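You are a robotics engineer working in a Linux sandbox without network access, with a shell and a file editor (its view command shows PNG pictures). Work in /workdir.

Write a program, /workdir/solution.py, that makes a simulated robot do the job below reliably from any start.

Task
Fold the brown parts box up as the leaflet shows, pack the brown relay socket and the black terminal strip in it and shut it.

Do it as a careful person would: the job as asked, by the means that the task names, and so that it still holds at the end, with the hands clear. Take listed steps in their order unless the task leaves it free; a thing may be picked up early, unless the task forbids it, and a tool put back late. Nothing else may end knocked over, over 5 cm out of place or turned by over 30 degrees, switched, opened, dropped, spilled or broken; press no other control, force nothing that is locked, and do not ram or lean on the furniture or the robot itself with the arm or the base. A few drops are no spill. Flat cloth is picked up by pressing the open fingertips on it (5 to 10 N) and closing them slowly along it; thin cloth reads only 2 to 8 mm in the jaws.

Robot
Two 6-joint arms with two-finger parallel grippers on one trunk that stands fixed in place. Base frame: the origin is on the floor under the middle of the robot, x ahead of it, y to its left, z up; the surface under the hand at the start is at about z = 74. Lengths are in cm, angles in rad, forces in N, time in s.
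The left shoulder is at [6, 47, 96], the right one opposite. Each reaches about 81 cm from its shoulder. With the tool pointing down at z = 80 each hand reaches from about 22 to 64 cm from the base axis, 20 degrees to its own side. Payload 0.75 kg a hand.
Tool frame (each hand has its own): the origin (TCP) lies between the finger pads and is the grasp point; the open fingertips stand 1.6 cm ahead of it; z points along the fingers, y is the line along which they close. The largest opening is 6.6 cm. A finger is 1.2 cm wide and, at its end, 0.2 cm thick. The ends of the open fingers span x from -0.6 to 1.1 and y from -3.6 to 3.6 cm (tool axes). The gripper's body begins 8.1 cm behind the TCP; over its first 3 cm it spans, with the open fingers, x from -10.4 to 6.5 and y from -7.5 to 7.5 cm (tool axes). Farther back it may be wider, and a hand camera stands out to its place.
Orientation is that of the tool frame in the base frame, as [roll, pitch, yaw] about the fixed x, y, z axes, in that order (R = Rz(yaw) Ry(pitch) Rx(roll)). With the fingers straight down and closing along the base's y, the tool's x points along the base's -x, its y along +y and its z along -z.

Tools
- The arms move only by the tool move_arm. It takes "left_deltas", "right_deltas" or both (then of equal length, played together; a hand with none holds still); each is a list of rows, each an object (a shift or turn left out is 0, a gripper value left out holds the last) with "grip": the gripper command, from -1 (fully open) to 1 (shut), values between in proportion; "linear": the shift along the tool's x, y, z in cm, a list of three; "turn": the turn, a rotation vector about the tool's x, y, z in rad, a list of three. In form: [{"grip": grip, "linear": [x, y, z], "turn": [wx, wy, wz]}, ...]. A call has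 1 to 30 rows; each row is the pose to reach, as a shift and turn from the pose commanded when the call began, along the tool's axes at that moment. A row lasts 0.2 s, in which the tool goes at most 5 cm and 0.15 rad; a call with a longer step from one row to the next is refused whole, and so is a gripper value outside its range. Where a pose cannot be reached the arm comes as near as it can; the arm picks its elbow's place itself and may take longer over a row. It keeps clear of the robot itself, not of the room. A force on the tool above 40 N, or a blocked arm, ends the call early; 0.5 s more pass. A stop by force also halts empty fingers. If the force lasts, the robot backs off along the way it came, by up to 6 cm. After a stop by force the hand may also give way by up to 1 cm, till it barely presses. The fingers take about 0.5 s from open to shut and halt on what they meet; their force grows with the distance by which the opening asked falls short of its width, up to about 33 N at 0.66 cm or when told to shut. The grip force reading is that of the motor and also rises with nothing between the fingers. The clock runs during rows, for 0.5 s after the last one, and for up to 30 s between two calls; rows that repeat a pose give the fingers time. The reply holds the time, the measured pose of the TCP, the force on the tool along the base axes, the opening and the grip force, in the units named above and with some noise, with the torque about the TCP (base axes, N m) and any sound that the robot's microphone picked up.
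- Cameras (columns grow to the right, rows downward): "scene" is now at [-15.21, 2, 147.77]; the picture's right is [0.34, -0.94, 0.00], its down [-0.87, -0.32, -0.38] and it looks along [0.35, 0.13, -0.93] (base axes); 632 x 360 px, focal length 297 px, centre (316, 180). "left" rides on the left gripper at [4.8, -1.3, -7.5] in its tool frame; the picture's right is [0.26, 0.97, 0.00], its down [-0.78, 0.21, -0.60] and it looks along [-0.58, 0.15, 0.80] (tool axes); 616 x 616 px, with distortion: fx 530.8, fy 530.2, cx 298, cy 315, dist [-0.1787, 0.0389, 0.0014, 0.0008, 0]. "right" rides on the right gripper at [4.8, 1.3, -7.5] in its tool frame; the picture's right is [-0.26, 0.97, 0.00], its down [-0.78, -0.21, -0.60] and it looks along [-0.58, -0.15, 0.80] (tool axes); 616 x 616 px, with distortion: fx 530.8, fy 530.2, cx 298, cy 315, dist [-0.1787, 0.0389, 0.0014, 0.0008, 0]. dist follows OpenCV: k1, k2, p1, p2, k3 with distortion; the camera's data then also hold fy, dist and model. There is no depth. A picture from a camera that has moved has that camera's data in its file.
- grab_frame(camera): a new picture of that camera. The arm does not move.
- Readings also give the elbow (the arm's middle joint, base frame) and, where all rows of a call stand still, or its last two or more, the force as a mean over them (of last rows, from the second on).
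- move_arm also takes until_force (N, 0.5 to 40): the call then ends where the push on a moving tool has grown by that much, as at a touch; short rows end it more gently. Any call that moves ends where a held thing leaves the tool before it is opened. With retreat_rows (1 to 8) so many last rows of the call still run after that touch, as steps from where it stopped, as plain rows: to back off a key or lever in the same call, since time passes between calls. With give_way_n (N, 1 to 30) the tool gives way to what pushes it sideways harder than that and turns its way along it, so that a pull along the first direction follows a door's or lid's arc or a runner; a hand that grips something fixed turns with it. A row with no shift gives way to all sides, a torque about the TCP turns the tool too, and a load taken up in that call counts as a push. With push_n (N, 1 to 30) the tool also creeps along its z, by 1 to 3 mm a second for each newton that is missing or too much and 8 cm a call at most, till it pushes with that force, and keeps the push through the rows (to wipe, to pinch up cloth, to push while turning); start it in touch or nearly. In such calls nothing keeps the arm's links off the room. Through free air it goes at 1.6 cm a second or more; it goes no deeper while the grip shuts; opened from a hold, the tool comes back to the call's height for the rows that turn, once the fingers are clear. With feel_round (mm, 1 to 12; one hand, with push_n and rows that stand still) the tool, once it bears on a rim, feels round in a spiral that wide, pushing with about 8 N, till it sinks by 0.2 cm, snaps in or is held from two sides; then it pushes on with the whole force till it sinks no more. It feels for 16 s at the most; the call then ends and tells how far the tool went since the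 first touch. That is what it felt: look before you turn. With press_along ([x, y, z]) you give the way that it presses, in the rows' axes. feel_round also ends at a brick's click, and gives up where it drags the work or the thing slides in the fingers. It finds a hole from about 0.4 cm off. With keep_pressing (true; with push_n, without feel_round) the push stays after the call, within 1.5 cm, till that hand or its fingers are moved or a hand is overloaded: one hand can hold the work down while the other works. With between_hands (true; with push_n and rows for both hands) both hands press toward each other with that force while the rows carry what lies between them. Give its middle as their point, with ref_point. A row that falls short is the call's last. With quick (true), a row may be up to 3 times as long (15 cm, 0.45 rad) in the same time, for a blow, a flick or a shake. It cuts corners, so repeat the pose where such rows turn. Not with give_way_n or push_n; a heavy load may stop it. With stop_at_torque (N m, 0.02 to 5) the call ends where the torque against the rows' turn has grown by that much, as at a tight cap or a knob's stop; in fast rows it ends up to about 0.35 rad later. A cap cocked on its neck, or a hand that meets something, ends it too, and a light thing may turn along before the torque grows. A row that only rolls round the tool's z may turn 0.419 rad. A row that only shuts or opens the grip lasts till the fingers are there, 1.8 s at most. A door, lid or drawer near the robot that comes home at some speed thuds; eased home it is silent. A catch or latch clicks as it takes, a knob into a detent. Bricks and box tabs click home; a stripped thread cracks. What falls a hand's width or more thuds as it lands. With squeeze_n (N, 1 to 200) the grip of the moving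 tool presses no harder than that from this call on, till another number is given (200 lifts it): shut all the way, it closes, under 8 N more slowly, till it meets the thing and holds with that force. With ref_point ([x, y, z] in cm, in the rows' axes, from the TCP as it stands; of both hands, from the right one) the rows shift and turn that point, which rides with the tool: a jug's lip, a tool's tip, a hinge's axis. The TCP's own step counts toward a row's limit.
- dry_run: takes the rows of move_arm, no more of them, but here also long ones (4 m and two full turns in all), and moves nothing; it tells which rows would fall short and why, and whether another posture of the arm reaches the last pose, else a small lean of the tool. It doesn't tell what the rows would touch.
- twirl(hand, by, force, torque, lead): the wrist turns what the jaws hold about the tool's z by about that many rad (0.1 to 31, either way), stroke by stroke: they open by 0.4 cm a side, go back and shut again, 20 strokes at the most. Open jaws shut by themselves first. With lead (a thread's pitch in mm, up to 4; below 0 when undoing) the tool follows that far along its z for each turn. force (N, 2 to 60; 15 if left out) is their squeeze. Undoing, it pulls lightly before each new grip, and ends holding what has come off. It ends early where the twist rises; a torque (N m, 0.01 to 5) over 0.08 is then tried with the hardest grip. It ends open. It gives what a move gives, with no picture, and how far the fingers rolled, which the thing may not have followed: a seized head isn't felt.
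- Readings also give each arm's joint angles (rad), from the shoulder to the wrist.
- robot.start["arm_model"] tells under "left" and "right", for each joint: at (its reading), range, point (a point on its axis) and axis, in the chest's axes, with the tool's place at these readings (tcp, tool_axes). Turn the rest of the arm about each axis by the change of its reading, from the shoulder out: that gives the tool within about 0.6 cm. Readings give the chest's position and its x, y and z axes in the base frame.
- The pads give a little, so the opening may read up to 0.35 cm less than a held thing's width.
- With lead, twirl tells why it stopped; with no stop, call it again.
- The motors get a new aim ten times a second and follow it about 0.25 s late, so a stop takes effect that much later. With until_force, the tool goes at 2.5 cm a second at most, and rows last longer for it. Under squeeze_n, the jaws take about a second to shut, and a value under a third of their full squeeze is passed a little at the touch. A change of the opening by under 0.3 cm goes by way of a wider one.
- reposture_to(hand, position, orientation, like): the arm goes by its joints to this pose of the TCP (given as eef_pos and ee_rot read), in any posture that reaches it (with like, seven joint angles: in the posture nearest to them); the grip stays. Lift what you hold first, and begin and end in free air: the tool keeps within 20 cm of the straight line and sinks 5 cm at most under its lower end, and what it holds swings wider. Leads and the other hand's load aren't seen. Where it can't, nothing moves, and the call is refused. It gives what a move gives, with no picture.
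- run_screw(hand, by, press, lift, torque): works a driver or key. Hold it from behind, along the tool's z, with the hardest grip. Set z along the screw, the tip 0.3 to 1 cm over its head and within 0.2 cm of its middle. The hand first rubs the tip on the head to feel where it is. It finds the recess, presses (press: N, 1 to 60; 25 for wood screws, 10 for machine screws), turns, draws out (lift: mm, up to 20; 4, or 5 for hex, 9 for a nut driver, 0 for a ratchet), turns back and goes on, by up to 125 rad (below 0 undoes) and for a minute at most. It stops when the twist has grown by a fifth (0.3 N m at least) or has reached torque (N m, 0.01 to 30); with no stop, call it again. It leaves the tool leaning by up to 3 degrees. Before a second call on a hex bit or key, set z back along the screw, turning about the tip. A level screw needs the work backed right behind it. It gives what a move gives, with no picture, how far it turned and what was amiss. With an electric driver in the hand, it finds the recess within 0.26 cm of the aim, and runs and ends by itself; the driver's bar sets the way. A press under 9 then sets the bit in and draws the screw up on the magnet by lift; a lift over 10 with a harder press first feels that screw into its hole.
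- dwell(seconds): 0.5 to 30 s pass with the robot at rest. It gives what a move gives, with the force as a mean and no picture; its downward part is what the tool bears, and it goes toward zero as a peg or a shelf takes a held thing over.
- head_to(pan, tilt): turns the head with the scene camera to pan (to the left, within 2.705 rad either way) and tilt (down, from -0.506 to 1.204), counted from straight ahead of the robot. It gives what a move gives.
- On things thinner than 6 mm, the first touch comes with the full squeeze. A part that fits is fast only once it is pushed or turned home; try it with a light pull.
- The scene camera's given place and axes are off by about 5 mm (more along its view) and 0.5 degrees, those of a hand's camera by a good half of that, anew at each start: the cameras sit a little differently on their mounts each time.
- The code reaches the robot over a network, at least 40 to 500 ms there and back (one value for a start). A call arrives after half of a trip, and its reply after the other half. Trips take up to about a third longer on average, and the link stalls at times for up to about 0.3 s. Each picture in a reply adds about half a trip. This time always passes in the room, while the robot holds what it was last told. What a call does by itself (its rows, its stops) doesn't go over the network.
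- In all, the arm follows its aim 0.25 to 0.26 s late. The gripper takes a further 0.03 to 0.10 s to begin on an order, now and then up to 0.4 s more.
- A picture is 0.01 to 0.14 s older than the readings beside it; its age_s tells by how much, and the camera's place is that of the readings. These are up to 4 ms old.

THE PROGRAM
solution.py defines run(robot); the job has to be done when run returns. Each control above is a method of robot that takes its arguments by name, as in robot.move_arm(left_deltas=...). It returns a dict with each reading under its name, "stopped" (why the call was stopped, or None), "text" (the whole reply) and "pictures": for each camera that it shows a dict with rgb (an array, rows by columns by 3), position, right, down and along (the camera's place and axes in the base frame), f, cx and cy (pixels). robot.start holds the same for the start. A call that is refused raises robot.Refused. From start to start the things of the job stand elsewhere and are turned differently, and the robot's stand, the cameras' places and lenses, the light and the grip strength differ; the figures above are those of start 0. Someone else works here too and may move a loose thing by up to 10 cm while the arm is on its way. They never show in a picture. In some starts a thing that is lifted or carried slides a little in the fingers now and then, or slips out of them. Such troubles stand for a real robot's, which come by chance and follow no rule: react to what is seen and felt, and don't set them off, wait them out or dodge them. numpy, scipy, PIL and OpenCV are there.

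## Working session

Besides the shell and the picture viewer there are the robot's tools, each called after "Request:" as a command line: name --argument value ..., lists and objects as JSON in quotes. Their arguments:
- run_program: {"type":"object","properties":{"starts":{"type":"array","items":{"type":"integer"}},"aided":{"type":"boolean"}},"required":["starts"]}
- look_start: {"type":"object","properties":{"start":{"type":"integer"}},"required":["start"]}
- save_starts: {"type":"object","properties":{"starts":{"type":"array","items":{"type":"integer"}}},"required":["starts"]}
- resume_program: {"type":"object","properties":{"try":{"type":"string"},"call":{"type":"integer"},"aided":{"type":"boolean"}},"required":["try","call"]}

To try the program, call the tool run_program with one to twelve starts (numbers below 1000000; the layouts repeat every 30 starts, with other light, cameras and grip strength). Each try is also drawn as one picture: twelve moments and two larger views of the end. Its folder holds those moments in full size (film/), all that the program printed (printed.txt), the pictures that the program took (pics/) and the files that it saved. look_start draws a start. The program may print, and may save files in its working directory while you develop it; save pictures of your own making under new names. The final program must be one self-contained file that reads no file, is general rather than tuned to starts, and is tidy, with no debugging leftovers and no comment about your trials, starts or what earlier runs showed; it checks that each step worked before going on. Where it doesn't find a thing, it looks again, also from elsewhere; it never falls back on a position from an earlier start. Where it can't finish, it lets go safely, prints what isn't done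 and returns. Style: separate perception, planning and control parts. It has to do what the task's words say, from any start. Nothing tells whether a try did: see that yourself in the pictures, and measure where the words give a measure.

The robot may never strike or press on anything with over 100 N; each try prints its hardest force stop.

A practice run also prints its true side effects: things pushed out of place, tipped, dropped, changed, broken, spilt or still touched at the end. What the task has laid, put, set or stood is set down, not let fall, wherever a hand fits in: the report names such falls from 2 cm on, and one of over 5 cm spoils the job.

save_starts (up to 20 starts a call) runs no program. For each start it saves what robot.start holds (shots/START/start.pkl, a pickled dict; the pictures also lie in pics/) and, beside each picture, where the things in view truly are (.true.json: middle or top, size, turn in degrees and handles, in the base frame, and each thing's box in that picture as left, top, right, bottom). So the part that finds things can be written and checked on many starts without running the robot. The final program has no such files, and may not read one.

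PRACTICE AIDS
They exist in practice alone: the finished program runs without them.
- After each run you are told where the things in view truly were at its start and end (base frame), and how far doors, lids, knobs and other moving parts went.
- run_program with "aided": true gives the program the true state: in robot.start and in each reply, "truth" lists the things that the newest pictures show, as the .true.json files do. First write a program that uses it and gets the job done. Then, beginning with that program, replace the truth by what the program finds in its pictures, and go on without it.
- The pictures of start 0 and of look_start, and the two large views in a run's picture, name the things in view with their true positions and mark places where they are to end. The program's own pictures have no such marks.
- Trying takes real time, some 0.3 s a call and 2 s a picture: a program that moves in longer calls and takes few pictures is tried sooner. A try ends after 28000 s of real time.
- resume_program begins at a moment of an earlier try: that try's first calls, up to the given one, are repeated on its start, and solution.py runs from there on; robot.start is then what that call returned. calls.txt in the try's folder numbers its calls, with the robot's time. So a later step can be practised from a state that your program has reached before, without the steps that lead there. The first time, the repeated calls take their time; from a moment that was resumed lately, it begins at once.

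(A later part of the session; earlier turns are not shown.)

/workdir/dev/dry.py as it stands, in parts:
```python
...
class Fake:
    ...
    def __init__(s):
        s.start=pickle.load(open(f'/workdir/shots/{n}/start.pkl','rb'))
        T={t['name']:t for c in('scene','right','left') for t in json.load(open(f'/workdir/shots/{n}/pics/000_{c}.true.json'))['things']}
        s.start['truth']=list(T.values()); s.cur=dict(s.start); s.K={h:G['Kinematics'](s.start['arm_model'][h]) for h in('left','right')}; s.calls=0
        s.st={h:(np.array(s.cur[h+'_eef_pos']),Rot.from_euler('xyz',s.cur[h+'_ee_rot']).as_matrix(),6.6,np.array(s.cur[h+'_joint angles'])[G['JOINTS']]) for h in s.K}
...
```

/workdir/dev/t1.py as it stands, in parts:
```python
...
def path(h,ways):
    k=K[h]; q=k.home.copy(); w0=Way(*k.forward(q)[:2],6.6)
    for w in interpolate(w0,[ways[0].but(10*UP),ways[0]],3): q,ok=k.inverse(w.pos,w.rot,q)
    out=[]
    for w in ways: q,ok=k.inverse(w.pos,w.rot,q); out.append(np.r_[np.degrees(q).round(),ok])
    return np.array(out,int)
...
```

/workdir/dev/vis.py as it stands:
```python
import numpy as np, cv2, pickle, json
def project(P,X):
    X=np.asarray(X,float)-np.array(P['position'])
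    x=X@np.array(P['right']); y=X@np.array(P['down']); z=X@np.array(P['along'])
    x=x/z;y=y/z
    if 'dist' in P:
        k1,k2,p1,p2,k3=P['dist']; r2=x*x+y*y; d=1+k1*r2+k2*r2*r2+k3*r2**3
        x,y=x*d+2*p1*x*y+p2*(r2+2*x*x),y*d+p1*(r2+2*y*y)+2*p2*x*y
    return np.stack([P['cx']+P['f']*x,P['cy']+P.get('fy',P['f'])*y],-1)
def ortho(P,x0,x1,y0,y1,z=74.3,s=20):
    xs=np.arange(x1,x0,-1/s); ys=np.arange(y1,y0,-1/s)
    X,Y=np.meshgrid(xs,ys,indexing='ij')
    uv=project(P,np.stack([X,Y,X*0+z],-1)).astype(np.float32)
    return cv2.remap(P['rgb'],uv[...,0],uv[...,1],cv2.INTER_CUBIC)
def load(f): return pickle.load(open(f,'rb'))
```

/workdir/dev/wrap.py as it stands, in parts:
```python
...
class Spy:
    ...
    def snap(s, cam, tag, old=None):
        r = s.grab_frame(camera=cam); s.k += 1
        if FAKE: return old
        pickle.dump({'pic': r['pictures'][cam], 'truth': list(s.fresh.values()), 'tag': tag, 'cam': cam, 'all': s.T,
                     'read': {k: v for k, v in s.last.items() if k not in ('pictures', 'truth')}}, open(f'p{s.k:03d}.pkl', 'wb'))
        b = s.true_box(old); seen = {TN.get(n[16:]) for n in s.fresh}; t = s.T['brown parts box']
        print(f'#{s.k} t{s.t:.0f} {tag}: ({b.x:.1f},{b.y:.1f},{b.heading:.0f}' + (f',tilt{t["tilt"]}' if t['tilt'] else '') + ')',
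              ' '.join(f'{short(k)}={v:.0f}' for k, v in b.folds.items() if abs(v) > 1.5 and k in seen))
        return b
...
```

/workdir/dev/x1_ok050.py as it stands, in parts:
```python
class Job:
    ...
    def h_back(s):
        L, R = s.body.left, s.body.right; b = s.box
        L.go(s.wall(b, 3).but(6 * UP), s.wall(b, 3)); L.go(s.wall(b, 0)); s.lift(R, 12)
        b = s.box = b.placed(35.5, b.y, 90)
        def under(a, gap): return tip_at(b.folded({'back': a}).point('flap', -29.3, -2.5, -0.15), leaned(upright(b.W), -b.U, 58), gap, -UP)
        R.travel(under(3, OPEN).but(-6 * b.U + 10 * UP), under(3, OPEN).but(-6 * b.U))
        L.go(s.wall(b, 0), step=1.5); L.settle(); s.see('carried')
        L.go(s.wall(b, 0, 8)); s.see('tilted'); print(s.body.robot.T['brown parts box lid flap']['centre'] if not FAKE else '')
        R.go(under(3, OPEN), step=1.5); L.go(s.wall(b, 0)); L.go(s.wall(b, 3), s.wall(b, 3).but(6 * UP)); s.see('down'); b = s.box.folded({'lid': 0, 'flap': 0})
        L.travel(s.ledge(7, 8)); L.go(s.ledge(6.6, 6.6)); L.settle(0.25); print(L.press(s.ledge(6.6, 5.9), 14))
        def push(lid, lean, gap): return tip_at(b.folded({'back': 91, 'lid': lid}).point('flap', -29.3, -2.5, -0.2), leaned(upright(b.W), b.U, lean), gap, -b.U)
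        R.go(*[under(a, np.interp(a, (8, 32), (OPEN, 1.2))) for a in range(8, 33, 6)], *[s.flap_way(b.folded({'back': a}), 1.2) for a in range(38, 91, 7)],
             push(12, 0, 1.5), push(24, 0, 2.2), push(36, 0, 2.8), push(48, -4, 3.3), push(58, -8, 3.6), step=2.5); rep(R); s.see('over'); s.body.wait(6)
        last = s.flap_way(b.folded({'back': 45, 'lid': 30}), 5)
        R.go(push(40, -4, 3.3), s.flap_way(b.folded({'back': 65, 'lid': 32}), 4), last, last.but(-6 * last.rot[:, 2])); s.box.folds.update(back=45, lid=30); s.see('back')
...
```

View /workdir/tmp/s.png

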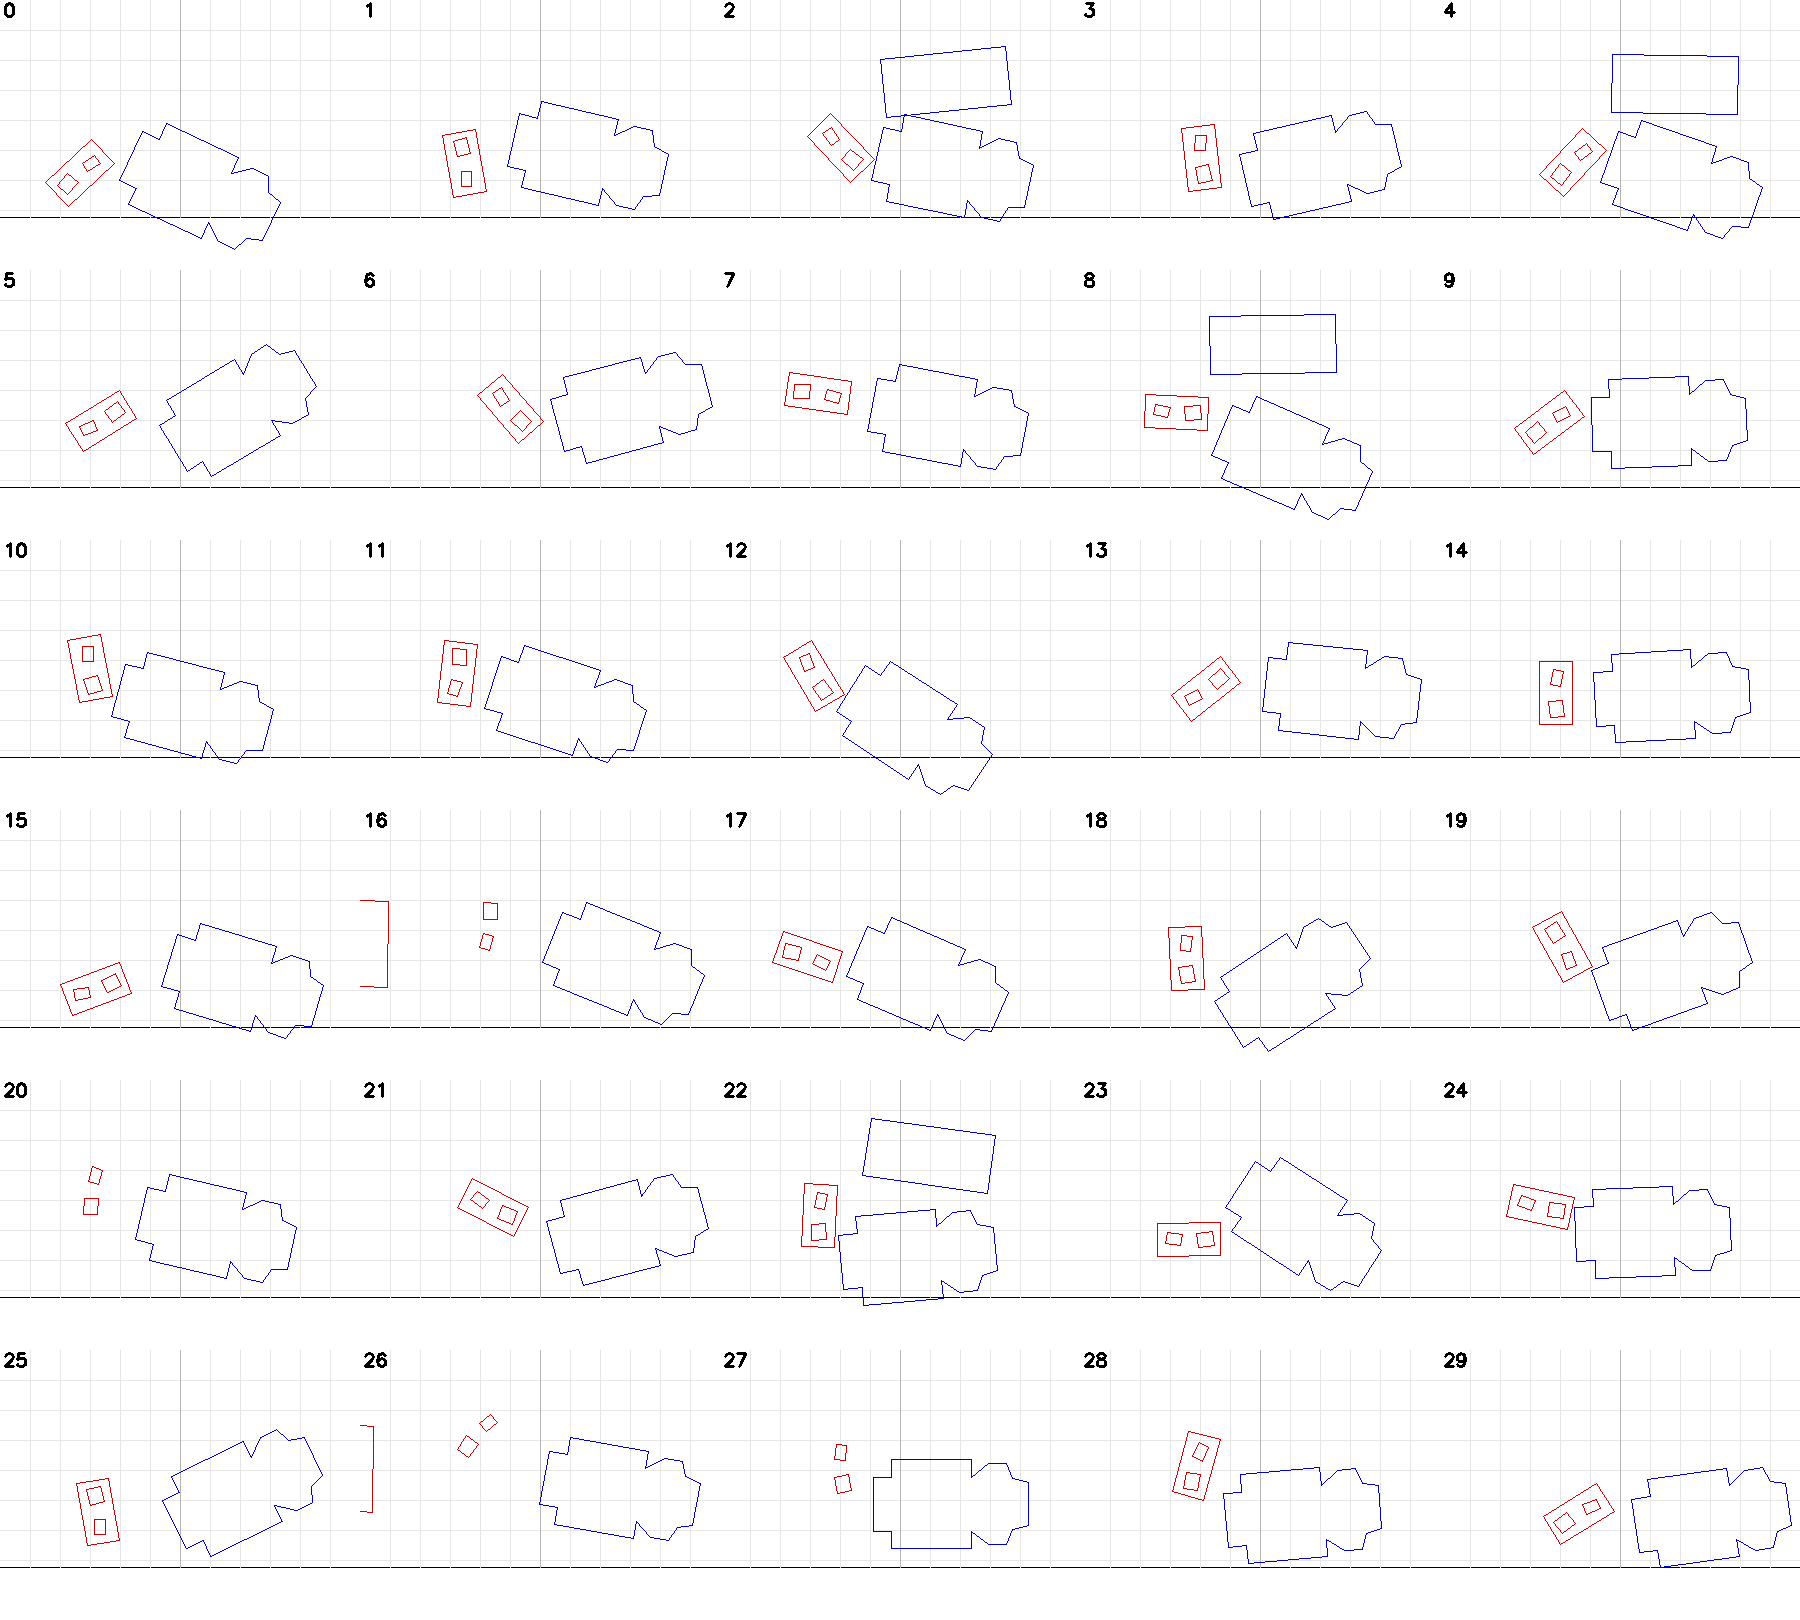

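```bash
cd /workdir && python3 - <<'E'
import sys; sys.path.insert(0,'dev')
from vis import *
ims=[]
for n in range(30):
    P=load(f'shots/{n}/start.pkl')['pictures']['scene']
    im=ortho(P,10,85,-75,55,74,2.4).copy(); cv2.putText(im,str(n),(3,16),0,0.6,(255,0,0),2)
    for y in (-55,): cv2.line(im,(int((55-y)*2.4),0),(int((55-y)*2.4),8),(255,0,0),1)
    ims.append(im)
cv2.imwrite('tmp/s.png',np.vstack([np.hstack(ims[i:i+5]) for i in range(0,30,5)])[...,::-1])
E
```

```text
(no output)
```

View /workdir/tmp/s.png

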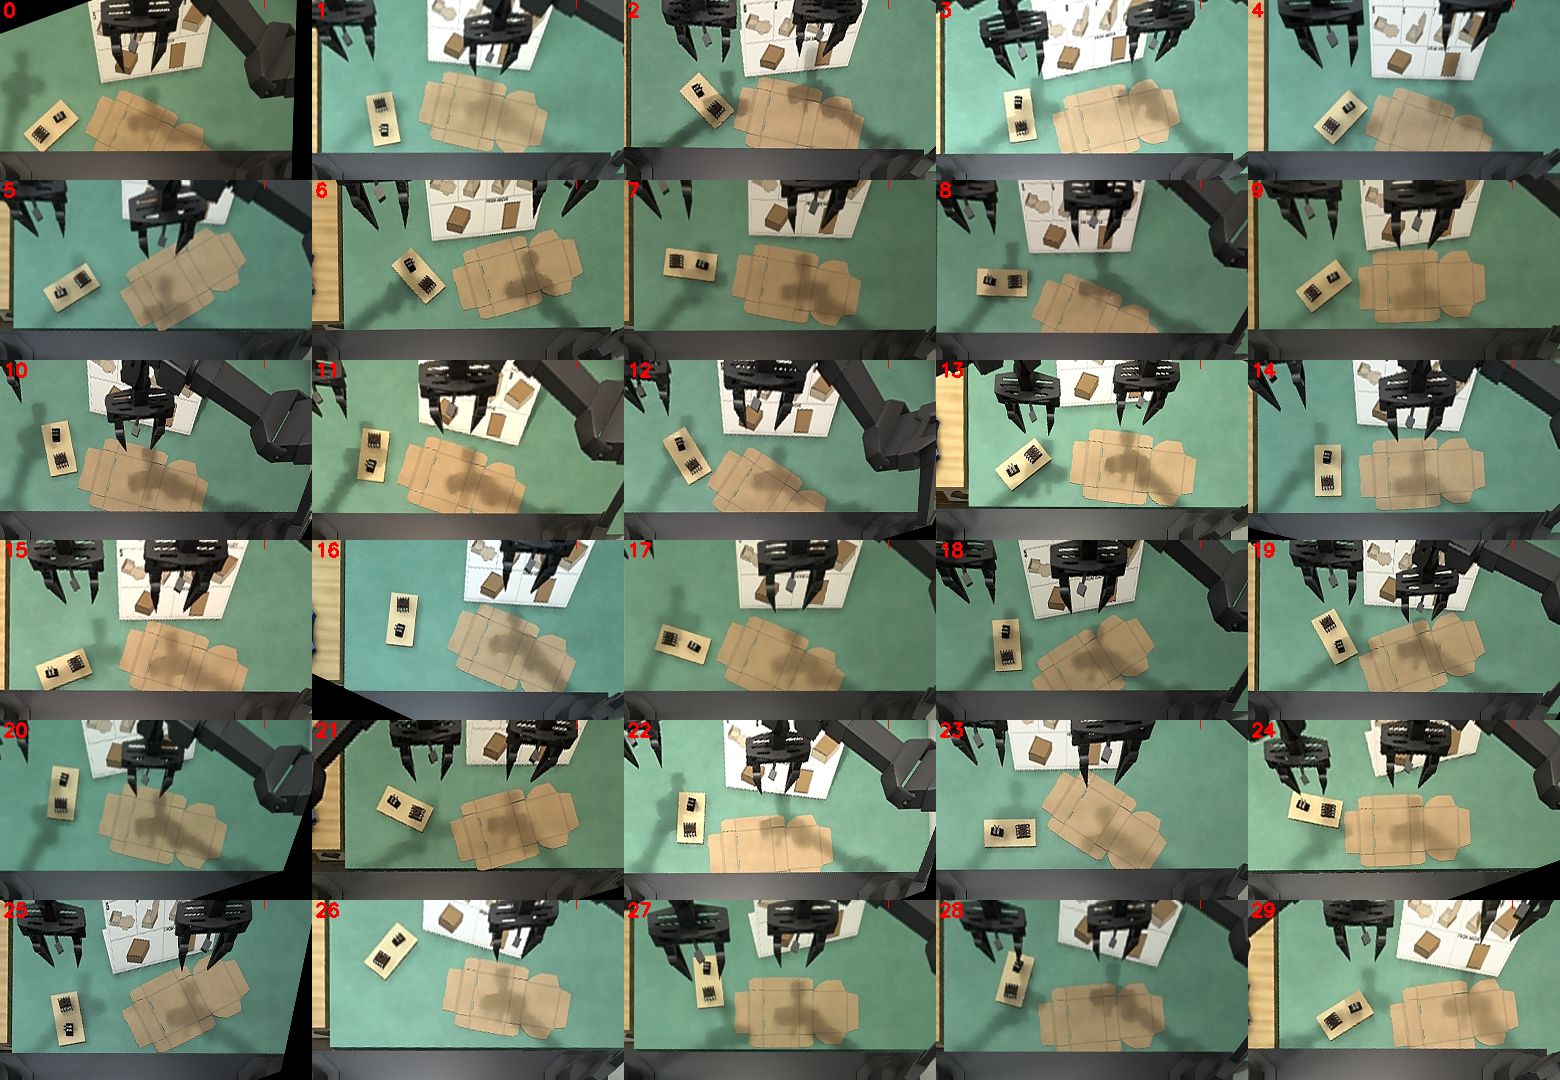

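```bash
cd /workdir && python3 - <<'E'
import sys,glob; sys.path.insert(0,'dev')
from vis import *
for r in ('036','034'):
  for f in sorted(glob.glob(f'runs/{r}_start24/p0*.pkl')):
    D=load(f); print(f[5:8],f[-7:-4],D['cam'][0],D['tag'],end='; ')
ims=[]
for f in ('036_start24/p021','036_start24/p029','049_start24/p048'):
    try: D=load(f'runs/{f}.pkl')
    except Exception as e: print(e); continue
    P=D['pic']; c=D['all']['brown parts box']['centre']; u,v=project(P,np.array(c)+[0,-3,3]).astype(int)
    im=P['rgb'][v-60:v+50,u-75:u+75].astype(np.float32)
    ch=(im[...,0]-im[...,1])/(im[...,0]+im[...,1]+10)
    a=cv2.resize(im,None,fx=3.5,fy=3.5,interpolation=cv2.INTER_NEAREST); b=cv2.resize(np.repeat((128+ch*700)[...,None],3,2),None,fx=3.5,fy=3.5,interpolation=cv2.INTER_NEAREST)
    ims.append(np.vstack([a,b]).clip(0,255).astype(np.uint8))
cv2.imwrite('tmp/s.png',np.hstack(ims)[...,::-1])
print({k:v for k,v in P.items() if k!='rgb'})
E
```

```text
036 001 s moved; 036 002 r picked; 036 003 r again; 036 004 r flat; 036 005 r side; 036 006 s carried; 036 007 r picked; 036 008 r again; 036 009 r flat; 036 010 r side; 036 011 r round; 036 012 r ear; 036 013 r round; 036 014 r ear; 036 015 s carried; 036 016 r round; 036 017 r ear; 036 018 r round; 036 019 r ear; 036 020 s carried; 036 021 r picked; 036 022 s inner; 036 023 s half; 036 024 s up; 036 025 s t30; 036 026 s t45; 036 027 s t60; 036 028 s raised; 036 029 s shift; 034 006 s carried; 034 007 r picked; 034 008 r again; 034 009 r flat; 034 010 r side; 034 011 r round; 034 012 r ear; 034 013 r round; 034 014 r ear; 034 015 s carried; 034 016 r round; 034 017 r ear; 034 018 r round; 034 019 r ear; 034 020 s carried; Traceback (most recent call last):
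  File "<stdin>", line 13, in <module>
cv2.error: OpenCV(4.12.0) /io/opencv/modules/imgproc/src/resize.cpp:4208: error: (-215:Assertion failed) !ssize.empty() in function 'resize'
```

View /workdir/tmp/s.png

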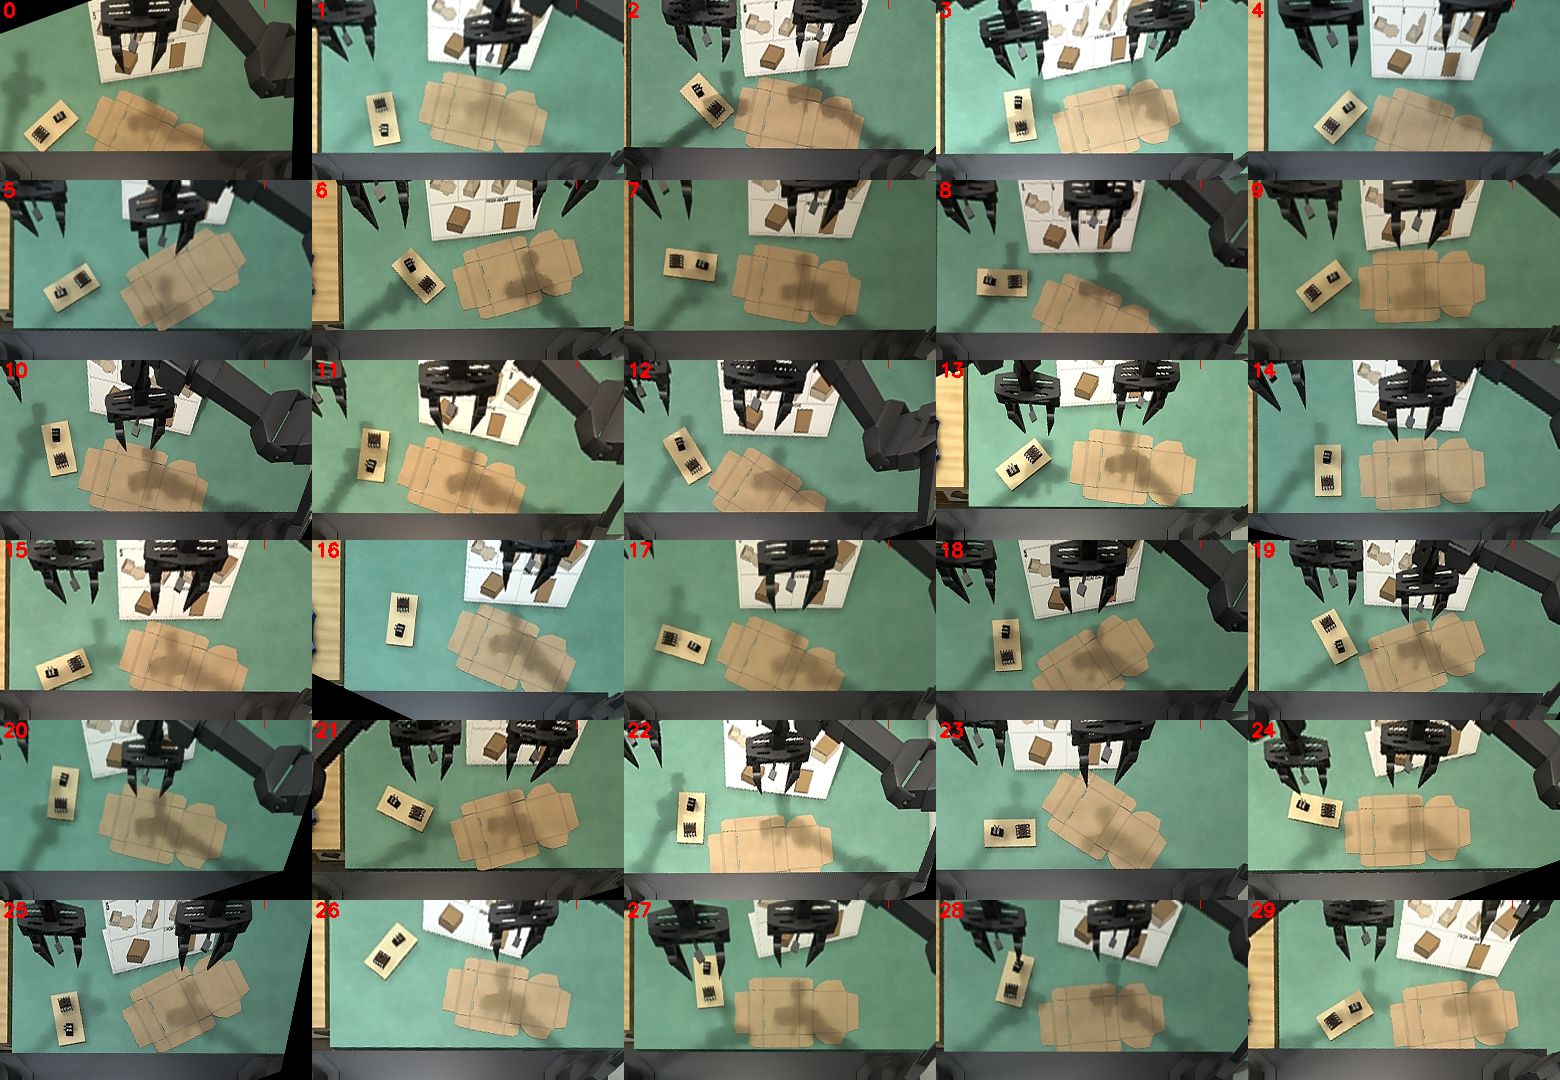

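```bash
cd /workdir && python3 - <<'E'
import sys,glob; sys.path.insert(0,'dev')
from vis import *
ims=[]
for f in ('036_start24/p015','036_start24/p028','049_start24/p048'):
    D=load(f'runs/{f}.pkl')
    P=D['pic']; c=D['all']['brown parts box']['centre']; u,v=project(P,np.array(c)+[0,-3,3]).astype(int)
    im=P['rgb'][v-60:v+50,u-75:u+75].astype(np.float32)
    ch=(im[...,0]-im[...,1])/(im[...,0]+im[...,1]+10)
    a=cv2.resize(im,None,fx=3.5,fy=3.5,interpolation=cv2.INTER_NEAREST); b=cv2.resize(np.repeat((128+ch*700)[...,None],3,2),None,fx=3.5,fy=3.5,interpolation=cv2.INTER_NEAREST)
    ims.append(np.vstack([a,b]).clip(0,255).astype(np.uint8))
cv2.imwrite('tmp/s.png',np.hstack(ims)[...,::-1])
print({k:v for k,v in P.items() if k!='rgb'})
E
```

```text
{'position': array([-12.96,   0.  , 149.72]), 'right': array([ 4.e-04, -1.e+00,  0.e+00]), 'down': array([-7.841e-01, -3.000e-04, -6.206e-01]), 'along': array([ 6.206e-01,  2.000e-04, -7.841e-01]), 'f': 219.0, 'cx': 316.0, 'cy': 180.0, 'age_s': 0.05}
```

View /workdir/tmp/s.png

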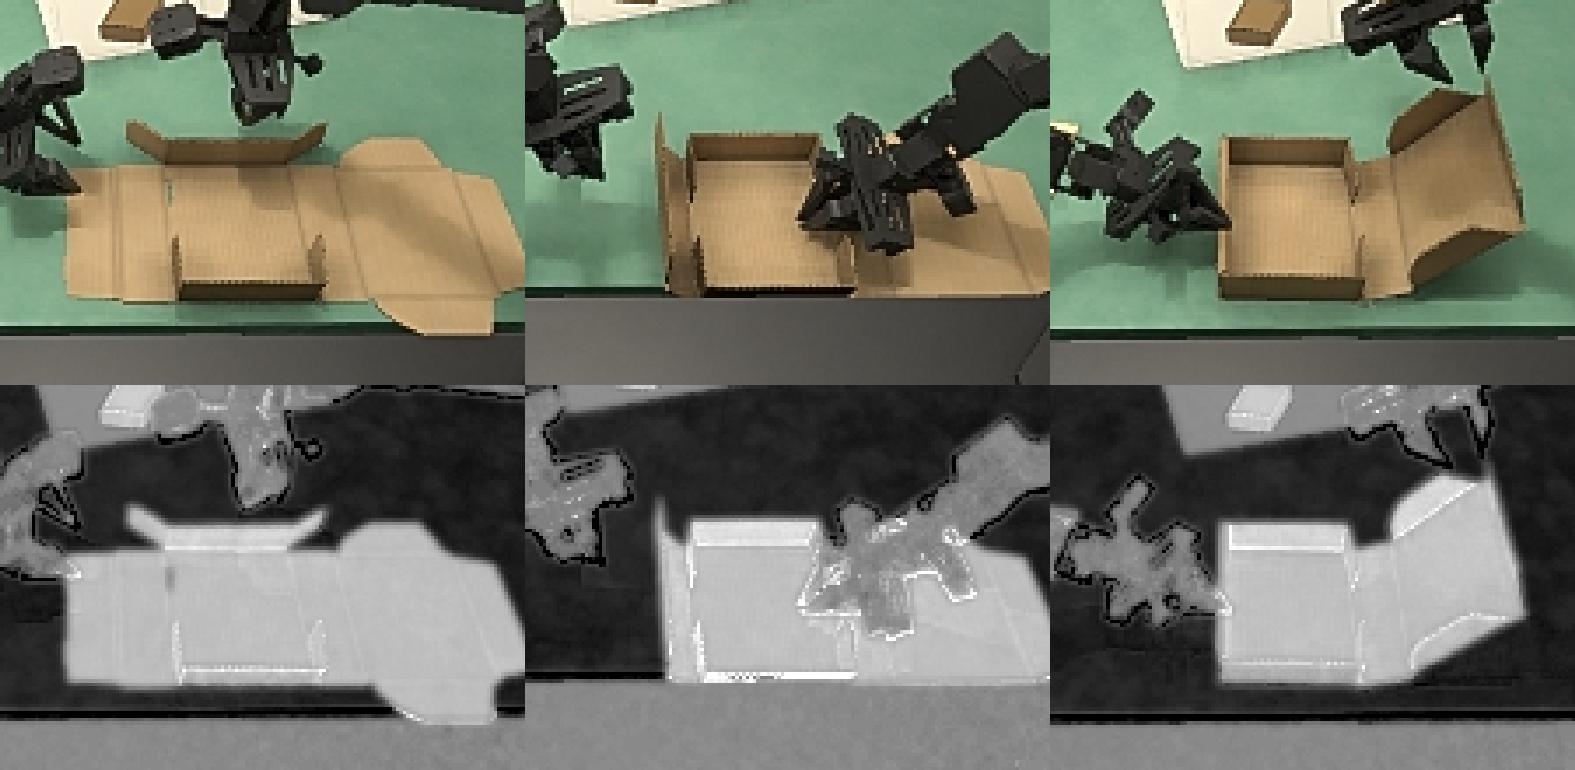

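```bash
cd /workdir && python3 - <<'E'
import pickle,numpy as np
o=[]
for n in range(30):
    S=pickle.load(open(f'shots/{n}/start.pkl','rb')); P=S['pictures']
    o.append((round(P['scene']['f']),P['scene']['rgb'].shape[:2],round(P['left']['f']),round(P['right']['f']),P['left']['rgb'].shape[:2]))
print([x[0] for x in o]); print([x[2] for x in o]); print(set((x[1],x[4]) for x in o)); print(list(S.keys()))
E
```

```text
[297, 224, 231, 216, 274, 258, 237, 297, 265, 291, 293, 238, 240, 299, 255, 219, 268, 278, 294, 263, 284, 215, 247, 255, 219, 288, 228, 283, 232, 236]
[531, 531, 531, 531, 531, 531, 531, 531, 531, 531, 531, 531, 531, 531, 531, 531, 531, 531, 531, 531, 531, 531, 531, 531, 531, 531, 531, 531, 531, 531]
{((360, 632), (616, 616))}
['stopped', 'text', 't', 'left_eef_pos', 'left_ee_rot', 'left_wrist_force', 'left_torque', 'left_finger_gap', 'left_finger_force', 'left_joint angles', 'left_elbow', 'right_eef_pos', 'right_ee_rot', 'right_wrist_force', 'right_torque', 'right_finger_gap', 'right_finger_force', 'right_joint angles', 'right_elbow', 'chest position', 'chest axes', 'head pan, tilt', 'pictures', 'arm_model']
```

```bash
cd /workdir && python3 - <<'E'
import sys,glob; sys.path.insert(0,'dev')
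from vis import *
ims=[];sc=[]
for n in range(30):
    S=load(f'shots/{n}/start.pkl')['pictures']
    T={t['name']:t for c in('scene','right','left') for t in json.load(open(f'/workdir/shots/{n}/pics/000_{c}.true.json'))['things']}
    c=(np.array(T['brown relay socket']['centre'])+T['black terminal strip']['centre'])/2
    if len(sc)<8: sc.append(cv2.resize(ortho(S['scene'],c[0]-12,c[0]+12,c[1]-12,c[1]+12,76,8),(200,200)))
    for cam in('left','right'):
        P=S[cam]; uv=project(P,c)
        if (c-P['position'])@P['along']>5 and (uv>130).all() and (uv<490).all() and len(ims)<4:
            ims.append(cv2.resize(ortho(P,c[0]-13,c[0]+13,c[1]-13,c[1]+13,76,16),(400,400))); print(n,cam,np.linalg.norm(c-P['position']))
while len(ims)<4: ims.append(ims[0]*0)
cv2.imwrite('tmp/s.png',np.vstack([np.hstack(ims),np.hstack(sc)])[...,::-1])
E
```

```text
2 left 36.4426041879556
3 left 34.234932452102186
4 left 41.348192221667915
5 left 35.78496052813247
```

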